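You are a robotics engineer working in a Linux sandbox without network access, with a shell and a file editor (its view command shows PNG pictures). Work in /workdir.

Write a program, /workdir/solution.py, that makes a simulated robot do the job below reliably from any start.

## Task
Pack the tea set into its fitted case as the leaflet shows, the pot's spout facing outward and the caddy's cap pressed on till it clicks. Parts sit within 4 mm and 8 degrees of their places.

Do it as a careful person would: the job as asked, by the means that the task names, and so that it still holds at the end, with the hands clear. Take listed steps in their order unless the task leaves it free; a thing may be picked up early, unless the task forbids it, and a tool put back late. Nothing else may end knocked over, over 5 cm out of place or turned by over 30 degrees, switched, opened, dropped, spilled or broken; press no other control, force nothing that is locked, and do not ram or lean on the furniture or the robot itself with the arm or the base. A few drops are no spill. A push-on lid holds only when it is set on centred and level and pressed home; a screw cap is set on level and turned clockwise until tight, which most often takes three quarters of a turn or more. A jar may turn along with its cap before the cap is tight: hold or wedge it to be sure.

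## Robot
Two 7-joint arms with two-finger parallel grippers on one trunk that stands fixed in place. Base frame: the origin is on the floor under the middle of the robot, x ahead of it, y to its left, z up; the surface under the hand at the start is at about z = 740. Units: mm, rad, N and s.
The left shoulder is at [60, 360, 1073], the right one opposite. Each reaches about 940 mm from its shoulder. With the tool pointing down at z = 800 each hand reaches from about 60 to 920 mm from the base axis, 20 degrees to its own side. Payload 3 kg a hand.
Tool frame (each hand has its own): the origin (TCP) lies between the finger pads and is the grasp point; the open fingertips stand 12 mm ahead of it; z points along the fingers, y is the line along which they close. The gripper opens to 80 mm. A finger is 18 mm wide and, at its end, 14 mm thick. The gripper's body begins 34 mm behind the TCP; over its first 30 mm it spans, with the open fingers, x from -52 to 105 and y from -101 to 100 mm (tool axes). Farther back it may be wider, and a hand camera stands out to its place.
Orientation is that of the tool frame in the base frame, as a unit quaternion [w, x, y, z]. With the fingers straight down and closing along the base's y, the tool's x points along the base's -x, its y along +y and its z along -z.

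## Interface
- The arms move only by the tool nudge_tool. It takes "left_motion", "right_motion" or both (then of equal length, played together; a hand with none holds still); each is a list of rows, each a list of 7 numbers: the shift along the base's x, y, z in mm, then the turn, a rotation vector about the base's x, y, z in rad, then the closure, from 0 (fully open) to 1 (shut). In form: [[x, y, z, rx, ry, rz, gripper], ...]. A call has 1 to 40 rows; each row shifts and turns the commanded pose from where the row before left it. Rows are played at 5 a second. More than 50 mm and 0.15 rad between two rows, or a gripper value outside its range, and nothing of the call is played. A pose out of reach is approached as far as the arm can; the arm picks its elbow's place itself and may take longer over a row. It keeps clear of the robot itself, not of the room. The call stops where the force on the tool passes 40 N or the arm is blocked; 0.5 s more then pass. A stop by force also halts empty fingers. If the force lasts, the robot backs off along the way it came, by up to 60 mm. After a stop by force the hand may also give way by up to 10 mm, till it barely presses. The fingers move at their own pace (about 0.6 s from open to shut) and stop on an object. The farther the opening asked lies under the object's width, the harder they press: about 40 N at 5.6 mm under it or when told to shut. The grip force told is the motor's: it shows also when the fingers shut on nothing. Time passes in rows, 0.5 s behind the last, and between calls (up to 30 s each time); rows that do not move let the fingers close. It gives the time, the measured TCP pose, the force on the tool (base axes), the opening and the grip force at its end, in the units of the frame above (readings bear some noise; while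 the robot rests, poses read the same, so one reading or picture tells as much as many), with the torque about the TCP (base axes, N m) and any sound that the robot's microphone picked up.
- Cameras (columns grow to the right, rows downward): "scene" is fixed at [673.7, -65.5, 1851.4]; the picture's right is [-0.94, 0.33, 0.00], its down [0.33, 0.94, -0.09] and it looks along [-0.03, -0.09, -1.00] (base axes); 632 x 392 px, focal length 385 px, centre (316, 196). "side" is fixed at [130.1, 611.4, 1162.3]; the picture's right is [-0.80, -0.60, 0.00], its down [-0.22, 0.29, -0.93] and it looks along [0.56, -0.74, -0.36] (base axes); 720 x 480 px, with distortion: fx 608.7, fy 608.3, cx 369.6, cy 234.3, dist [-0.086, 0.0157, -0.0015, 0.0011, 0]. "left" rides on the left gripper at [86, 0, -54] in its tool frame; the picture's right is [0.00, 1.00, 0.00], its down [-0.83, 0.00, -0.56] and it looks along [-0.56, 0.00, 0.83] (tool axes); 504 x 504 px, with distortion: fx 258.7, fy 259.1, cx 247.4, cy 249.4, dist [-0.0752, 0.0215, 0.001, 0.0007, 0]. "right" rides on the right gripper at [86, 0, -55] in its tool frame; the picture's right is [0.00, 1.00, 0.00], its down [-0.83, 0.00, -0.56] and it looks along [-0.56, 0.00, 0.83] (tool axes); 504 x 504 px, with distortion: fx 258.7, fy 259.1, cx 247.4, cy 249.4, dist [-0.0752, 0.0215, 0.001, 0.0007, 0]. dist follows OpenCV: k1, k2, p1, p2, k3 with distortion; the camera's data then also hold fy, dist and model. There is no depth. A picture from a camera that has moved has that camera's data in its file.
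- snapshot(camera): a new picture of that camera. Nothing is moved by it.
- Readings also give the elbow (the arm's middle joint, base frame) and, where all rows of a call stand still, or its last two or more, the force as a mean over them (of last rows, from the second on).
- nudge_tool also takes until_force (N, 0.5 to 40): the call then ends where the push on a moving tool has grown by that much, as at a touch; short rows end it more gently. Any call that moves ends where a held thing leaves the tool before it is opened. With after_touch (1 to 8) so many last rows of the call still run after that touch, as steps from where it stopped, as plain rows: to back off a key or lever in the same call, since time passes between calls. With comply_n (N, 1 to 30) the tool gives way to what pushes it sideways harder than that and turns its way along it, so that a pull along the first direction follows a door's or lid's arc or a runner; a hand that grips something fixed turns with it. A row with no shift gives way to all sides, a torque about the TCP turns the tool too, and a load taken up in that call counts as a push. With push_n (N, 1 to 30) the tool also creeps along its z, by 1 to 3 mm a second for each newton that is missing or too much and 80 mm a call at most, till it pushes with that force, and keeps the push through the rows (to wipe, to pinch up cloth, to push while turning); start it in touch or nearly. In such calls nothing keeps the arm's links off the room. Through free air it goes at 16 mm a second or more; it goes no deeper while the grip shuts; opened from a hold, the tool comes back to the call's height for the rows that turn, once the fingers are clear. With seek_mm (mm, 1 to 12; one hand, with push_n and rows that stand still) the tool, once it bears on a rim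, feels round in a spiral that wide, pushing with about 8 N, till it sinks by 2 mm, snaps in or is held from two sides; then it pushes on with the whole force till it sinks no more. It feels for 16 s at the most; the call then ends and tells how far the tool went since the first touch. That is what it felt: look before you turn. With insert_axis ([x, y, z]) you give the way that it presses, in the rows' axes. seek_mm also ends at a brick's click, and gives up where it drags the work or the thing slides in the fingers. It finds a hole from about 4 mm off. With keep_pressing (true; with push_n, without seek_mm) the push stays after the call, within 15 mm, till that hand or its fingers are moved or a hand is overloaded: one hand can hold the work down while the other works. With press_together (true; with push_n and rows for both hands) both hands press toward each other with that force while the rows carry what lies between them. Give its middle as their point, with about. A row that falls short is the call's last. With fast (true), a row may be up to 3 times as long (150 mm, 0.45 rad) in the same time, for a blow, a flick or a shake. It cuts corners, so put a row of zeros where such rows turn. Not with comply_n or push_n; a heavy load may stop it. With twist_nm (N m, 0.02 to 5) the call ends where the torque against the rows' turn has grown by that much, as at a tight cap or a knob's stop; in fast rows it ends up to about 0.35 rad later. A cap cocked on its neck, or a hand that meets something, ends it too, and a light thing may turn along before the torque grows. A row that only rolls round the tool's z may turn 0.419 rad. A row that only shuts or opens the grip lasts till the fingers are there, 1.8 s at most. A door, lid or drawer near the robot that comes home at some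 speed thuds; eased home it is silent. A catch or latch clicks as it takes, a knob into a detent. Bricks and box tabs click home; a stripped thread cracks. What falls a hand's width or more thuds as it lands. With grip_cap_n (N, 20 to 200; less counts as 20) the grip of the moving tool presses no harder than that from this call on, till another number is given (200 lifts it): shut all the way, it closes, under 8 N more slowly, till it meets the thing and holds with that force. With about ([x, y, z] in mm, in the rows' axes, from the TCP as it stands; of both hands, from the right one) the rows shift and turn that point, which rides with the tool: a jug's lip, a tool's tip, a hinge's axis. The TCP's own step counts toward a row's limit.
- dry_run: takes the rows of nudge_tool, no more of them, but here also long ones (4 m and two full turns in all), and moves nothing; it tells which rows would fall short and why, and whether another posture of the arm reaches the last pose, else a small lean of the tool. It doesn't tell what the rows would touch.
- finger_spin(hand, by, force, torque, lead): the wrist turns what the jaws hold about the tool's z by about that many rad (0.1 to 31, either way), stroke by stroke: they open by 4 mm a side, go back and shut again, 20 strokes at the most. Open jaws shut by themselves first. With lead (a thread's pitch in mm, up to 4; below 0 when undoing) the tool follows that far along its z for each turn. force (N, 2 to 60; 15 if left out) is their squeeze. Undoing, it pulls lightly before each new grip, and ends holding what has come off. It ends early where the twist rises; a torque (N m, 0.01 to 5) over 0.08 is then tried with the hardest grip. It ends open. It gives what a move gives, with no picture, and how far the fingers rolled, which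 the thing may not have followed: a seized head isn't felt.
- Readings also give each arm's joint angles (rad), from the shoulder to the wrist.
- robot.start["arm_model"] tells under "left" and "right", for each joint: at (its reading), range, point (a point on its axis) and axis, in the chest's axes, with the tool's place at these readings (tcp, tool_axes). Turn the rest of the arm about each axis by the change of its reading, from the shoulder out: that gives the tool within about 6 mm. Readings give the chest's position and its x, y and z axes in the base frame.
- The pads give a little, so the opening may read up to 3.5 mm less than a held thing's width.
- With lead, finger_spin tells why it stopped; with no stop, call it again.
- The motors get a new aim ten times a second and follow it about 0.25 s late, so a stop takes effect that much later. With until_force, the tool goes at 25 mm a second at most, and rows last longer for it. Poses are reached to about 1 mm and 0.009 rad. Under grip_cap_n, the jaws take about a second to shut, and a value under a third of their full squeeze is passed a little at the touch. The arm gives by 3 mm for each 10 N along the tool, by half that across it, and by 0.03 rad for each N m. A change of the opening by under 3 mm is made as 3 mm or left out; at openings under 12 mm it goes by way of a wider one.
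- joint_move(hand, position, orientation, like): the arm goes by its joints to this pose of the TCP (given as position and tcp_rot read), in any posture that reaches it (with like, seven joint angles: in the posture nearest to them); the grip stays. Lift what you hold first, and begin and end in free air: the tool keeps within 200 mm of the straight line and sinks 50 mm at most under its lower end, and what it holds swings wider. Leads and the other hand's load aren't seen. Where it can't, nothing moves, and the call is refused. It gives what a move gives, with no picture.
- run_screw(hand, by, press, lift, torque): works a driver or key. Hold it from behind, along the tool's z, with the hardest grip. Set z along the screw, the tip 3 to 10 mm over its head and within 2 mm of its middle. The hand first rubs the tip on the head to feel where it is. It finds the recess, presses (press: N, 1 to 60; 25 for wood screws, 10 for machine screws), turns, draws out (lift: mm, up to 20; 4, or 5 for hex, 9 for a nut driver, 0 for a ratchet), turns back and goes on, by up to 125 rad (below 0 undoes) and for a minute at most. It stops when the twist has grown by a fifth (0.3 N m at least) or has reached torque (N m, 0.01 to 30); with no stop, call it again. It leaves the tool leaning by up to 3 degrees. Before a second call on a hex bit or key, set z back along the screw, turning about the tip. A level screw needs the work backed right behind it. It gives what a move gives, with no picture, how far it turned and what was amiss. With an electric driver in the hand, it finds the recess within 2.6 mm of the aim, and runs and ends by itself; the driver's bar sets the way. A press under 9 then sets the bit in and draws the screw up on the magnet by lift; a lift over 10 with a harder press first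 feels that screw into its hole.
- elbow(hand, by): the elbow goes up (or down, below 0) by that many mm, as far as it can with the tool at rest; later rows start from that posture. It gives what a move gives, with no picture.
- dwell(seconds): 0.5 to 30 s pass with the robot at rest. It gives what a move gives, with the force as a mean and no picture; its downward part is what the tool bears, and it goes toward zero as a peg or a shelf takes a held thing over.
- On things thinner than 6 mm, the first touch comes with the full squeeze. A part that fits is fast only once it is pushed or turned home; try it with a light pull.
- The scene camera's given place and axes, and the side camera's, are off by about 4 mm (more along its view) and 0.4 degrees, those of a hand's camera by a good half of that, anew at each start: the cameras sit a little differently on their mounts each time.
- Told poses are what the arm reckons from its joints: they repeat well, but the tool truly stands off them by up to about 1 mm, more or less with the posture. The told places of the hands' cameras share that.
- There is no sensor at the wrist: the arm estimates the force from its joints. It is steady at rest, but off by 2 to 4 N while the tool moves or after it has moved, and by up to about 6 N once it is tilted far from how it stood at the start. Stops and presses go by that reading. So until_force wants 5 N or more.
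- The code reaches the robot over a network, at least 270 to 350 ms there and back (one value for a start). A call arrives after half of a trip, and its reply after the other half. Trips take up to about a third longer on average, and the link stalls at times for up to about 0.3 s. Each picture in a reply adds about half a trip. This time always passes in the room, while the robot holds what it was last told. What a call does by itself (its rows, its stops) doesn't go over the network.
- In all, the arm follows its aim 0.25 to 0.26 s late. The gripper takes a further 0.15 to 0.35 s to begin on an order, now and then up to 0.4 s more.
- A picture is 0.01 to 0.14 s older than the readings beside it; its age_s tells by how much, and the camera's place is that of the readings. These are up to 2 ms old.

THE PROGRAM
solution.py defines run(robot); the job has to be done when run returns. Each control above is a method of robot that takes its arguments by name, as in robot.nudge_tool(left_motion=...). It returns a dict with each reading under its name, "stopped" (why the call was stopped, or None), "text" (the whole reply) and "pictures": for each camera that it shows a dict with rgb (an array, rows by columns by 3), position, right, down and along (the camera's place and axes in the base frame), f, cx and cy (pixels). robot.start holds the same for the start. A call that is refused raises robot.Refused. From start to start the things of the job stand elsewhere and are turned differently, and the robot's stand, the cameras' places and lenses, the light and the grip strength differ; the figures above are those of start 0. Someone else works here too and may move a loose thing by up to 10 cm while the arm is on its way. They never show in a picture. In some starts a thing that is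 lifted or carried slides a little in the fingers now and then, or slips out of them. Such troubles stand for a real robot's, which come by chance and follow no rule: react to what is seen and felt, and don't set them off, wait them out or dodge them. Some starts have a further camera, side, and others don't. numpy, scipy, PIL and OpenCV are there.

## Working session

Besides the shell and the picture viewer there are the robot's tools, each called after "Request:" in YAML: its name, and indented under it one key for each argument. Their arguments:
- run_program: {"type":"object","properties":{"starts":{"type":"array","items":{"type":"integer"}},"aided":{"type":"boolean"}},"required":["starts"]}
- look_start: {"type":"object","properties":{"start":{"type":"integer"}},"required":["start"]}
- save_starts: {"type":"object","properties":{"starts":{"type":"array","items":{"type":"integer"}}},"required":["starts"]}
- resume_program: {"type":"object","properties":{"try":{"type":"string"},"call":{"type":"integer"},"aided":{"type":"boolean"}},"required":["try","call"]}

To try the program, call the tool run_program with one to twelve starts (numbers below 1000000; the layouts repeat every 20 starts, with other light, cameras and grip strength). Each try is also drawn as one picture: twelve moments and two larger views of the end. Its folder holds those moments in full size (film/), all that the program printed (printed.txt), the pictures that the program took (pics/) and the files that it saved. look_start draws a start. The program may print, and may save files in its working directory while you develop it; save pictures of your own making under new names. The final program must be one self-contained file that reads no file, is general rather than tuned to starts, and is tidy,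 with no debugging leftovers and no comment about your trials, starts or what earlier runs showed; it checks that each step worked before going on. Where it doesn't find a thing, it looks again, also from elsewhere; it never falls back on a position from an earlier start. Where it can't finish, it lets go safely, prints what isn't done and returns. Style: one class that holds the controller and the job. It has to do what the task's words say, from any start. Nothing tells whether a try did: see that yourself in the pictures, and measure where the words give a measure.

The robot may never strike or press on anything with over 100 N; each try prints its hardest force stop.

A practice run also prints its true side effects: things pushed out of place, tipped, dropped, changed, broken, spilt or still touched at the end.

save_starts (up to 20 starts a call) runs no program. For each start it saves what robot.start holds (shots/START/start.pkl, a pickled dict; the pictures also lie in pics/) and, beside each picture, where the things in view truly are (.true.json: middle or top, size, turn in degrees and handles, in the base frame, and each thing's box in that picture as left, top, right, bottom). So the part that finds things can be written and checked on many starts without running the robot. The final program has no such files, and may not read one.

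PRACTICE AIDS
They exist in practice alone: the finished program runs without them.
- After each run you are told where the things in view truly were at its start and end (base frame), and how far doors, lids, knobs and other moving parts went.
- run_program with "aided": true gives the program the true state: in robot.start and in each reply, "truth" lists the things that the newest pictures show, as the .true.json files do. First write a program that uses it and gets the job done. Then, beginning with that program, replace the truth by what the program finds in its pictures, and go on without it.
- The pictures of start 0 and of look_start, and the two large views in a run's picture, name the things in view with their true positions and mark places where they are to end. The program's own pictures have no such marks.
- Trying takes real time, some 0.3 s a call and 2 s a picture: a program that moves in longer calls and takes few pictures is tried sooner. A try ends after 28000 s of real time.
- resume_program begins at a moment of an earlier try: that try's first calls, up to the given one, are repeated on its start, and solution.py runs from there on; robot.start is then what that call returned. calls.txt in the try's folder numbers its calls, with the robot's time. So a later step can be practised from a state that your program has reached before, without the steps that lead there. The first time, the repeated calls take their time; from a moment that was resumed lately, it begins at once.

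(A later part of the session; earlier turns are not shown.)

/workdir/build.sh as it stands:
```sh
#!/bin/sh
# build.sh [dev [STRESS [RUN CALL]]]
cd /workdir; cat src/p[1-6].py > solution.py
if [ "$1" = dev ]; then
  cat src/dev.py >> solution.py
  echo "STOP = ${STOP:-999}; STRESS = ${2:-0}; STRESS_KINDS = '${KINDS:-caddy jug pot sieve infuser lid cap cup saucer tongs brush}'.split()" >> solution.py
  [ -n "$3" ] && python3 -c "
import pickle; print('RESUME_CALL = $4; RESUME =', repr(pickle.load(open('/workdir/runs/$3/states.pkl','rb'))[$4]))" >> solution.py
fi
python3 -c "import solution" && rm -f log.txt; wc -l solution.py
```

```bash
cd /workdir && grep -h -o "" /dev/null; for d in runs/0[12]*; do [ -f $d/log.txt ] && grep -H "RELAY" $d/log.txt | awk '{for(i=1;i<=NF;i++) if($i=="lean" && ($(i+2)>40 || $(i+1)>40)) print}' | cut -c1-190 | head -6; done | head -50; ls runs/025_start4; sed -n 735,740p runs/025_start4/calls.txt | cut -c1-300; cat runs/026_start4/log.txt | cut -c1-250 | head -40
```

```text
runs/013_start6/log.txt: 361.2 plan 4 infuser left RELAY [400.  203.4 743.7] c10.9 lean 20 54 tilt 82 8 w41 open 57 head -179 -90 call 188
runs/013_start6/log.txt: 375.1 plan 4 infuser left RELAY [400.  203.3 743.7] c11.0 lean 20 54 tilt 82 8 w41 open 57 head -180 -90 call 195
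runs/013_start6/log.txt: 416.8 plan 4 infuser left RELAY [400.  203.4 743.7] c11.1 lean 20 54 tilt 82 8 w41 open 57 head -181 -90 call 216
runs/013_start6/log.txt: 440.3 plan 4 infuser left RELAY [400.  203.3 743.7] c11.1 lean 20 54 tilt 82 8 w41 open 57 head -182 -90 call 223
runs/013_start6/log.txt: 480.5 plan 4 infuser left RELAY [400.  170.  741.6] c11.1 lean 20 62 tilt 82 0 w41 open 57 head -179 -135 call 244
runs/013_start6/log.txt: 502.6 plan 4 infuser left RELAY [400.  170.  741.6] c11.1 lean 20 62 tilt 82 0 w41 open 57 head -180 -135 call 251
runs/016_start10/log.txt: 820.8 plan 10 cup left RELAY [542.9 535.5 739.7] c6.3 lean 20 54 tilt 74 0 w50 open 66 head -62 -45 call 444
runs/016_start10/log.txt: 832.4 plan 10 cup left RELAY [542.9 535.5 739.7] c6.2 lean 20 54 tilt 74 0 w50 open 66 head -62 -45 call 451
runs/016_start10/log.txt:1231.2 plan 14 saucer left RELAY [360.4 172.4 766.3] c22.0 lean 30 62 tilt 168 78 w51 open 67 head -97 -135 call 661
runs/016_start10/log.txt:1245.7 plan 14 saucer left RELAY [359.9 172.9 765.3] c22.2 lean 30 62 tilt 168 76 w50 open 66 head -94 -135 call 667
runs/016_start14/log.txt: 565.0 plan 6 sieve left RELAY [ 355.6 -123.1  753.5] c17.9 lean 46 54 tilt 151 52 w55 open 71 head -124 -135 call 315
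runs/016_start14/log.txt: 575.9 plan 6 sieve left RELAY [ 356.6 -121.8  749.9] c17.6 lean 46 62 tilt 147 40 w55 open 71 head -125 -135 call 321
runs/016_start14/log.txt: 654.2 plan 6 sieve left RELAY [ 354.9 -125.7  770. ] c24.3 lean 20 62 tilt 180 98 w54 open 70 head -49 -135 call 353
runs/016_start14/log.txt: 669.1 plan 6 sieve left RELAY [ 354.9 -125.7  770. ] c24.0 lean 20 62 tilt 180 98 w54 open 70 head -47 -135 call 360
runs/016_start14/log.txt: 742.4 plan 6 sieve left RELAY [354.9 -53.7 770. ] c24.4 lean 20 62 tilt 180 98 w54 open 70 head -28 -135 call 391
runs/016_start14/log.txt: 756.6 plan 6 sieve left RELAY [354.9 -53.7 770. ] c24.4 lean 20 62 tilt 180 98 w54 open 70 head -37 -135 call 398
runs/016_start2/log.txt: 686.8 plan 6 sieve left RELAY [357.  -60.2 752.9] c16.9 lean 46 54 tilt 149 49 w54 open 70 head -120 -135 call 355
runs/016_start2/log.txt: 698.0 plan 6 sieve left RELAY [357.  -60.2 752.7] c16.8 lean 46 54 tilt 148 48 w54 open 70 head -119 -135 call 361
runs/016_start2/log.txt: 779.9 plan 6 sieve left RELAY [355.2 -62.1 771. ] c24.5 lean 20 62 tilt 180 98 w54 open 70 head -47 -135 call 393
runs/016_start2/log.txt: 795.5 plan 6 sieve left RELAY [355.2 -62.1 771. ] c23.9 lean 20 62 tilt 180 98 w54 open 70 head -47 -135 call 400
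runs/016_start7/log.txt: 382.9 plan 4 infuser left RELAY [687.1 435.8 738.1] c6.9 lean 30 52 tilt 82 0 w41 open 57 head -91 -90 call 197
runs/016_start7/log.txt: 395.7 plan 4 infuser left RELAY [687.1 435.8 738.1] c6.8 lean 30 52 tilt 82 0 w41 open 57 head -92 -90 call 204
runs/025_start12/log.txt: 861.5 plan 12 saucer left RELAY [412.6 201.6 774.7] c23.3 lean 30 78 tilt 180 72 w52 open 68 head -107 -90 call 443
runs/025_start12/log.txt: 917.1 plan 13 saucer left RELAY [415.3 208.2 769. ] c23.8 lean 30 78 tilt 180 72 w50 open 66 head 62 45 call 472
runs/025_start12/log.txt: 981.4 plan 14 saucer left RELAY [446.  130.9 776.3] c24.8 lean 30 84 tilt 180 66 w50 open 66 head -96 -135 call 500
runs/025_start13/log.txt: 357.2 plan 4 infuser left RELAY [394.7 129.3 745.6] c11.2 lean 0 66 tilt 82 16 w41 open 57 head -182 -135 call 187
runs/025_start13/log.txt: 370.4 plan 4 infuser left RELAY [394.7 129.3 745.6] c11.2 lean 0 66 tilt 82 16 w41 open 57 head -182 -135 call 194
runs/025_start15/log.txt: 826.9 plan 12 saucer left RELAY [459.6 146.5 772.1] c23.1 lean 30 78 tilt 180 72 w50 open 66 head -92 -135 call 426
runs/025_start15/log.txt: 885.4 plan 13 saucer left RELAY [459.6 146.5 772.1] c23.9 lean 30 78 tilt 180 72 w50 open 66 head -178 -135 call 459
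runs/025_start15/log.txt: 955.1 plan 14 saucer left RELAY [495.7 146.6 779.4] c24.9 lean 30 84 tilt 180 66 w50 open 66 head -96 -135 call 487
runs/025_start17/log.txt: 834.7 plan 13 saucer left RELAY [359.9 195.5 769.9] c22.7 lean 30 78 tilt 180 72 w50 open 66 head -92 -135 call 454
runs/025_start17/log.txt: 895.9 plan 14 saucer left RELAY [396.  195.6 777.2] c24.9 lean 30 84 tilt 180 66 w50 open 66 head -96 -135 call 482
runs/025_start18/log.txt: 374.8 plan 4 infuser left RELAY [642.9 436.4 740.9] c7.9 lean 30 52 tilt 82 0 w41 open 57 head -88 -90 call 188
runs/025_start18/log.txt: 389.0 plan 4 infuser left RELAY [642.9 436.4 740.9] c7.9 lean 30 52 tilt 82 0 w41 open 57 head -87 -90 call 196
runs/025_start19/log.txt:1003.0 plan 14 saucer left RELAY [447.1 130.3 778.1] c24.9 lean 30 84 tilt 180 66 w50 open 66 head -96 -135 call 537
runs/025_start4/log.txt:1060.3 plan 13 saucer left RELAY [445.9  95.5 778.8] c24.8 lean 30 84 tilt 180 66 w50 open 66 head -92 -135 call 578
runs/025_start4/log.txt:1259.4 plan 14 saucer right RELAY [ 628.5 -402.6  774.5] c52.2 lean 0 54 tilt 180 126 w50 open 66 head 83 90 call 683
runs/025_start4/log.txt:1273.6 plan 14 saucer right RELAY [ 628.5 -402.6  780.7] c52.9 lean 0 54 tilt 180 126 w65 open 80 head 128 90 call 690
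runs/025_start4/log.txt:1330.2 plan 14 saucer right RELAY [ 628.5 -474.2  782.7] c51.3 lean 0 66 tilt 180 114 w65 open 80 head 90 90 call 720
runs/025_start4/log.txt:1345.6 plan 14 saucer right RELAY [ 628.5 -474.2  782.7] c51.3 lean 0 66 tilt 180 114 w65 open 80 head 90 90 call 727
runs/025_start4/log.txt:1402.1 plan 14 saucer right RELAY [ 628.5 -473.8  782.8] c50.4 lean 20 66 tilt 180 94 w65 open 80 head 97 90 call 760
calls.txt
film
film.png
log.txt
pics
printed.txt
shots.pkl
solution.py
states.pkl
735 1364.2 s nudge_tool
736 1366.0 s nudge_tool
737 1369.5 s nudge_tool
738 1371.9 s nudge_tool
739 1372.3 s dry_run
740 1373.9 s nudge_tool
has model True
start elbow [-335.  238.  428.] wrist [-62.  63. 207.] fk err [-0. -0. -0.] q [  51.   55.  -58.  116.   66.   50. -136.]
66 90 600 True back [  -0. -189.   84.] elbow [-268.  107.  334.] wrist [ -39. -157.  155.] fk err [0. 0. 0.] q [  13.   46.  -52.  103.   76.  113. -153.]
66 90 380 True back [  -0. -189.   84.] elbow [-220.    8.  461.] wrist [ -28. -155.  160.] fk err [-0.  0. -0.] q [  71.   14.  -94.  155.   66.   89. -162.]
66 45 600 True back [-134. -134.   84.] elbow [-325.  185.  387.] wrist [-154.  -74.  147.] fk err [ 0. -0.  0.] q [  39.   37.  -69.  134.  110.   88. -140.]
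66 0 600 True back [-189.   -0.   84.] elbow [-383.  320.  348.] wrist [-170.   75.  127.] fk err [ 0. -0. -0.] q [  71.   49.  -78.  145.  158.   55. -122.]
66 -45 600 True back [-134.  134.   84.] elbow [-396.  401.  193.] wrist [-94. 200.  42.] fk err [ 0.  0. -0.] q [ 78.  78. -70. 126. 149.   2. -58.]
      elbow up elbow [-390.  396.  208.] wrist [-85. 201.  56.] fk err [ 0.  0. -0.] q [ 76.  75. -71. 125. 157.   1. -69.]
66 -90 600 True back [ -0. 189.  84.] elbow [-407.  408.  149.] wrist [-87. 195.  70.] fk err [ 0.  0. -0.] q [ 81.  88. -78. 126.  29.  44.  80.]
      elbow up elbow [-374.  333.  324.] wrist [-78. 172. 123.] fk err [1. 0. 0.] q [ 70.  52. -69. 126. -27.  43. 118.]
66 135 600 True back [ 134. -134.   84.] elbow [-270.  -22.  284.] wrist [  81. -141.  155.] fk err [-0. -0.  0.] q [ -30.   52.   12.   70.   19.  118. -152.]
66 135 380 True back [ 134. -134.   84.] elbow [-178.  -75.  442.] wrist [  91. -129.  161.] fk err [ 0. -0.  0.] q [ -23.   13.   10.  135.   28.   93. -162.]
84 90 600 True back [  -0. -206.   22.] elbow [-324.  -55.  335.] wrist [ -52. -199.   91.] fk err [-0. -1. -0.] q [ -40.   42.   10.   99.   56.  101. -144.]
84 90 380 True back [  -0. -206.   22.] elbow [-194.  -99.  447.] wrist [ -23. -197.  107.] fk err [ 0. -0.  0.] q [ -28.   12.   -1.  150.   60.   93. -165.]
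84 45 600 True back [-146. -146.   22.] elbow [-380.   -6.  412.] wrist [-164. -114.  102.] fk err [ 1. -0.  0.] q [ -40.   23.    9.  132.   98.   75. -155.]
84 0 600 True back [-206.   -0.   22.] elbow [-399.   57.  442.] wrist [-196.    6.  110.] fk err [ 0. -1. -0.] q [ -26.   13.    9.  147.  161.   64. -176.]
84 -45 (600, -470, 920) short
84 -90 600 True back [ -0. 206.  22.] elbow [-413.  408.  117.] wrist [-88. 204.  35.] fk err [-0. -0. -1.] q [ 81.  93. -76. 124.   9.  45.  98.]
      elbow up elbow [-387.  390.  218.] wrist [-79. 201.  64.] fk err [0. 0. 0.] q [ 75.  73. -71. 124. -19.  47. 118.]
84 135 600 True back [ 146. -146.   22.] elbow [-281.  -88.  140.] wrist [  89. -197.   64.] fk err [ 0. -0.  0.] q [ -50.   86.   65.   49.   -6.  135. -119.]
84 135 380 True back [ 146. -146.   22.] elbow [-241. -338.  224.] wrist [  88. -198.   61.] fk err [-0. -0. -0.] q [ -90.   72.   71.  130.   -7.   95. -116.]
-66 90 600 True back [  0. 189.  84.] elbow [-361.  273.  374.] wrist [-67. 165. 137.] fk err [ 0. -0.  0.] q [-121.  -39.  122.  124.  -45.   51.  -49.]
-66 45 600 True back [134. 134.  84.] elbow [-285.  288.  254.] wrist [ 68. 175. 123.] fk err [-1. -0. -0.] q [-132.  -65.  118.   90.    0.   93.  -60.]
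-66 0 600 True back [189.  -0.  84.] elbow [-219.  141.  203.] wrist [159.  47. 152.] fk err [ 0.  0. -0.] q [-163.  -72.  127.   52.   21.  135.  -33.]
-66 -45 600 True back [ 134. -134.   84.] elbow [-213.  119.  163.] wrist [114. -99. 167.] fk err [0. 1. 0.] q [-164.  -88.   91.   62.   83.  155.   -5.]
-66 -90 600 True back [   0. -189.   84.] elbow [-240.  159.  272.] wrist [ -39. -157.  156.] fk err [-0. -0. -0.] q [-156.  -63.  109.  103.   91.  129.   25.]
-66 135 600 True back [-134.  134.   84.] elbow [-358.  339.  298.] wrist [-191.  117.   20.] fk err [ 0.  0. -0.] q [-115.  -55.  122.  145.   41.  -30. -144.]
      elbow up elbow [-349.  321.  313.] wrist [-184.  128.   13.] fk err [ 0. -1.  0.] q [-119.  -51.  127.  143.   48.  -33. -153.]
```

```bash
cd /workdir && STOP=9 ./build.sh dev 0 025_start4 682
```

```text
1967 solution.py
```

Request:
resume_program:
  try: "025_start4"
  call: 682
  aided: true

```text
start 4: the program ran to its end; ended at 1542 s after 148 calls; force stops 0; side effects: none; picture: runs/027_start4/film.png
truly, at the start (base frame, mm): small clay pot middle [710.0, 145.0, 775.0], turned -82.0 degrees; steel infuser middle [739.0, 292.0, 768.0], turned 103.0 degrees; clay pot lid middle [628.0, 100.0, 761.0], turned -90.0 degrees; pale green serving jug middle [715.0, -305.0, 778.0], turned -90.0 degrees; bamboo sieve middle [635.0, -475.0, 760.0], turned -90.0 degrees; blue tea caddy middle [716.0, -538.0, 775.0], turned -72.0 degrees; pale green tasting cup middle [625.0, 190.0, 767.0], turned -90.0 degrees; pale green tasting cup middle [635.0, 313.0, 767.0], turned 111.0 degrees; pale green tasting cup middle [630.0, -305.0, 767.0], turned -90.0 degrees; pale green tasting cup middle [580.0, -376.0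, 767.0], turned 177.0 degrees; square bamboo saucer middle [545.0, 105.0, 753.0], turned -96.0 degrees; square bamboo saucer middle [349.0, 259.0, 744.0], turned 166.0 degrees; square bamboo saucer middle [545.0, 275.0, 753.0], turned -88.0 degrees; square bamboo saucer middle [545.0, -305.0, 753.0], turned -84.0 degrees; bamboo tongs middle [595.0, -602.0, 747.0], turned 142.0 degrees; bamboo pot brush middle [522.0, -430.0, 756.0], turned -90.0 degrees
truly, at the end (base frame, mm): small clay pot middle [675.0, -25.0, 785.0], turned -90.0 degrees; steel infuser middle [676.0, -25.0, 800.0], turned 99.0 degrees; clay pot lid middle [676.0, -25.0, 824.0], turned -95.0 degrees; pale green serving jug middle [675.0, -128.0, 788.0], turned -87.0 degrees; bamboo sieve middle [675.0, -128.0, 815.0], turned -110.0 degrees; blue tea caddy middle [675.0, -201.0, 789.0], turned -73.0 degrees; pale green tasting cup middle [604.0, 2.0, 777.0], turned -94.0 degrees; pale green tasting cup middle [603.0, 2.0, 787.0], turned 105.0 degrees; pale green tasting cup middle [605.0, -63.0, 777.0], turned -82.0 degrees; pale green tasting cup middle [605.0, -63.0, 787.0], turned -178.0 degrees; square bamboo saucer middle [604.0, -169.0, 763.0], turned 180.0 degrees; square bamboo saucer middle [603.0, -168.0, 771.0], turned 0.0 degrees; square bamboo saucer middle [604.0, -168.0, 779.0], turned 180.0 degrees; square bamboo saucer middle [604.0, -168.0, 787.0], turned -1.0 degrees; bamboo tongs middle [548.0, -32.0, 782.0], turned -90.0 degrees; bamboo pot brush middle [547.0, -170.0, 782.0], turned -90.0 degrees
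The tea set is packed.
```

```bash
cd /workdir; cut -c1-220 runs/027_start4/log.txt | head -70
```

```text
1259.7 -- attempt at call 682 [ 10 -39 -21 151 -14  66  -1] [ 79  45 -63 118  52  52 -14]
1259.7 plan 14 saucer right RELAY [ 445.9 -295.2  796.9] c39.8 lean 27 84 tilt 180 69 w65 open 80 head 128 135 call 683
1281.5   study #1 True [ 555.6 -303.5  756.9] t180.0 y-7 s0.75 e0.81 | truth d[-0.4  0.5 -0.2] t180 y83.0
1281.5 plan 14 saucer right RELAY [ 445.9 -295.2  796.9] c39.8 lean 27 84 tilt 180 69 w65 open 80 head 128 135 call 690
1299.5   study #2 True [ 555.6 -303.3  757. ] t180.0 y-7 s0.73 e0.79 | truth d[-0.4  0.7 -0.1] t180 y83.0
1304.8   study #3 True [ 555.5 -302.6  757.4] t180.0 y-7 s0.20 e0.75 | truth d[-0.5  1.4  0.4] t180 y83.0
1307.2   gap 63.2
1317.5   armroom 151 sink 169 [ 50.1  -1.1  -9.3 160.4 -91.8  83.2 -21.2]
1317.5   armroom 151 sink 169 [ 50.1  -1.1  -9.3 160.4 -91.8  83.2 -21.2]
1325.4   load #4 [ 0.1 -0.1  0.1 -0.1  0.2  0.3] e0.91 gap 63.2 err [163.5 122.3 -44.8 -48.9 -48.5  -0.1]
1330.8   release [-163.6 -121.5   18.2   48.9   48.4    0.1] [1.7, 3.0, 1.1] call 705
1335.8 -- attempt at call 708 [ 10 -39 -21 151 -14  66  -1] [ 52  28 -10 150 -92  78  -2]
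1355.5   case #5 True [ 0.6 -0.3  0.1  0.   0.  -0. ]
1355.5   near [ 448.8 -297.7  796.8] #8 []
1355.5 refound [('saucer', '[ 430.4 -278.9  740.2] t0.0 y0', 0.79, '| truth d[-0.6  0.1  0.3] t0 y1.0')] []
1355.5 plan 14 saucer right direct c4.7 lean 0 0 tilt 0 0 w50 open 66 head 0 -0 call 722
1363.7   study #9 True [ 430.7 -279.   740. ] t0.0 y0 s0.84 e0.88 | truth d[-0.3 -0.   0.1] t0 y1.0
1363.7 plan 14 saucer right direct c4.7 lean 0 0 tilt 0 0 w50 open 66 head 0 -0 call 726
1370.6   study #10 True [ 430.8 -279.1  739.8] t0.0 y0 s0.85 e0.89 | truth d[-0.2 -0.1 -0.1] t0 y1.0
1375.8   study #11 True [ 431.3 -278.8  740.1] t0.0 y0 s0.82 e0.86 | truth d[0.3 0.2 0.2] t0 y1.0
1378.5   gap 48.8
1385.1   load #12 [ 0.1 -0.   0.1  0.   0.3 -0.1] e0.86 gap 48.8 err [  0.2  -0.4 -18.2   0.    0.1  -0.3]
1385.1   case #12 True [-0.8  0.6 -0.  -0.  -0.   0. ]
1387.7   load #13 [-0.  -0.   0.   0.   0.1  0. ] e0.86 gap 48.8 err [ 0.2 -0.3 -8.1  0.  -0.1  0.3]
1387.7   case #13 True [ 0.3  0.1  0.1 -0.   0.  -0. ]
1391.6   release [-0.1 -0.2  1.  -0.1  0.1  0.2] [0.6, 1.1, 0.9] call 741
1398.3   case #14 True [-0.1 -0.1 -0.   0.   0.   0. ]
1398.3   inplace #14 14 True True e0.95 c0.92 s0.91 mm308 [-19.4 -68.3  -4. ] t0.0 y-1
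1398.3 PACKED 15 saucer [-19.4 -68.3  -4. ] t0.0 y-1 | truth d[-0.3  0.3  0.2] t0 y-1.0 cpu 28
1398.3 -- attempt at call 746 [ 10 -39 -21 151 -14  66  -1] [ 39  23 -20 121  12  38  12]
1398.3 plan 15 tongs right direct c6.6 lean 0 0 tilt 0 0 w14 open 30 head -38 90 call 747
1409.8   study #16 True [ 595.8 -601.8  741. ] t0.0 y142 s0.83 e0.86 | truth d[0.8 0.2 1.5] t0 y142.0
1409.8 plan 15 tongs right direct c6.6 lean 0 0 tilt 0 0 w14 open 30 head -38 90 call 754
1417.5   study #17 True [ 596.  -601.9  740.9] t0.0 y142 s0.79 e0.82 | truth d[1.  0.1 1.4] t0 y142.0
1422.7   study #18 True [ 595.5 -601.5  740.8] t0.0 y142 s0.81 e0.84 | truth d[0.5 0.5 1.3] t0 y142.0
1424.7   gap 12.4
1436.1   load #19 [ 0.  -0.1 -0.2 -0.1  0.   0.2] e0.85 gap 12.4 err [ -0.5   1.5 -26.7   0.1  -0.2  -0.1]
1436.1   case #19 True [-0.6 -0.2  0.1  0.   0.   0. ]
1438.6   load #20 [ 0.  0. -0. -0. -0.  0.] e0.85 gap 12.4 err [ -0.1   0.7 -15.9   0.1  -0.2  -0.1]
1438.6   case #20 True [-0.  -0.1 -0.  -0.   0.   0. ]
1442.8   load #21 [-0.2  0.   0.  -0.   0.  -0. ] e0.87 gap 12.4 err [-0.8 -0.8 -6.5  0.1 -0.3 -0.1]
1442.8   tipping [ 0.  0. -0.]
1442.8   release [ 0.8  0.8  6.5 -0.1  0.2  0. ] [-0.7, 0.4, 1.5] call 771
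1459.9   case #22 True [ 0.2  0.   0.   0.   0.  -0.1]
1459.9   inplace #22 15 True True e0.86 c0.87 s0.85 mm1333 [-75.4  69.  -11.7] t0.3 y-90
1459.9 PACKED 16 tongs [-75.4  69.  -11.7] t0.3 y-90 | truth d[-0.4  1.5  1.1] t0 y-90.0 cpu 31
1459.9 -- attempt at call 782 [ 10 -39 -21 151 -14  66  -1] [ 42  18  -9 125   6  36 -32]
1459.9 plan 16 brush right direct c6.2 lean 0 0 tilt 0 0 w14 open 30 head 90 90 call 783
1471.2   study #26 True [ 521.9 -429.5  749.2] t0.0 y-90 s0.85 e0.90 | truth d[-0.1  0.5  0.7] t0 y-90.0
1471.2 plan 16 brush right direct c6.2 lean 0 0 tilt 0 0 w14 open 30 head 90 90 call 790
1479.1   study #27 True [ 522.  -429.4  749.3] t0.0 y-90 s0.78 e0.83 | truth d[-0.   0.6  0.8] t0 y-90.0
1484.3   study #28 True [ 521.9 -429.5  749.6] t0.0 y-90 s0.77 e0.83 | truth d[-0.1  0.5  1.1] t0 y-90.0
1486.3   gap 12.8
1493.1   load #29 [ 0.2 -0.  -0.2  0.   0.2  0.1] e0.78 gap 12.8 err [ -0.3  -0.8 -27.4   0.1  -0.2   0.1]
1493.1   case #29 True [ 0.5 -0.   0.  -0.   0.  -0. ]
1495.7   load #30 [ 0.2  0.  -0.1  0.   0.1  0.1] e0.76 gap 12.8 err [ -0.5  -0.2 -16.2   0.2  -0.2   0.1]
1495.7   case #30 True [-0.1  0.   0.  -0.   0.   0. ]
1499.9   load #31 [ 0.7 -0.  -0.2  0.  -0.1 -0. ] e0.77 gap 12.8 err [ 0.3  1.  -6.2 -0.3  0.  -0.4]
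1499.9   tipping [-0.  -0.1 -0. ]
1499.9   release [-0.3 -1.   6.2  0.3 -0.1  0.4] [0.7, 1.6, 3.9] call 806
1517.7   case #32 True [-0.1 -0.1 -0.1  0.   0.   0. ]
1517.7   inplace #32 16 True True e0.84 c0.90 s0.82 mm601 [-76.4 -70.1 -10.9] t1.0 y-90
1517.7 PACKED 17 brush [-76.4 -70.1 -10.9] t1.0 y-90 | truth d[-0.4  0.5  1.9] t0 y-90.0 cpu 33
1517.7 -- attempt at call 817 [ 10 -39 -21 151 -14  66  -1] [ 40  10 -20 137   9  32 -47]
1535.6   case #35 True [-0.3  0.5 -0.1  0.   0.   0.1]
1535.6   inplace #38 3 True True e0.84 c0.84 s0.83 mm997 [ 51.7 -27.8  17.6] t0.1 y0
1535.6   inplace #38 5 True True e0.66 c0.82 s0.64 mm466 [52.6 74.7 25.5] t0.6 y0
1535.6   inplace #37 9 True True e0.78 c0.86 s0.76 mm650 [-20.3 102.6 -18. ] t0.8 y-151
1535.6   inplace #38 10 True True e0.78 c0.87 s0.76 mm813 [-18.9  36.5 -17.9] t0.2 y15
1535.6   inplace #35 14 True True e0.91 c0.93 s0.89 mm801 [-19.5 -68.3  -4. ] t0.3 y-1
```

```bash
cd /workdir && cp -r src src_027 && ./build.sh dev
```

```text
1966 solution.py
```

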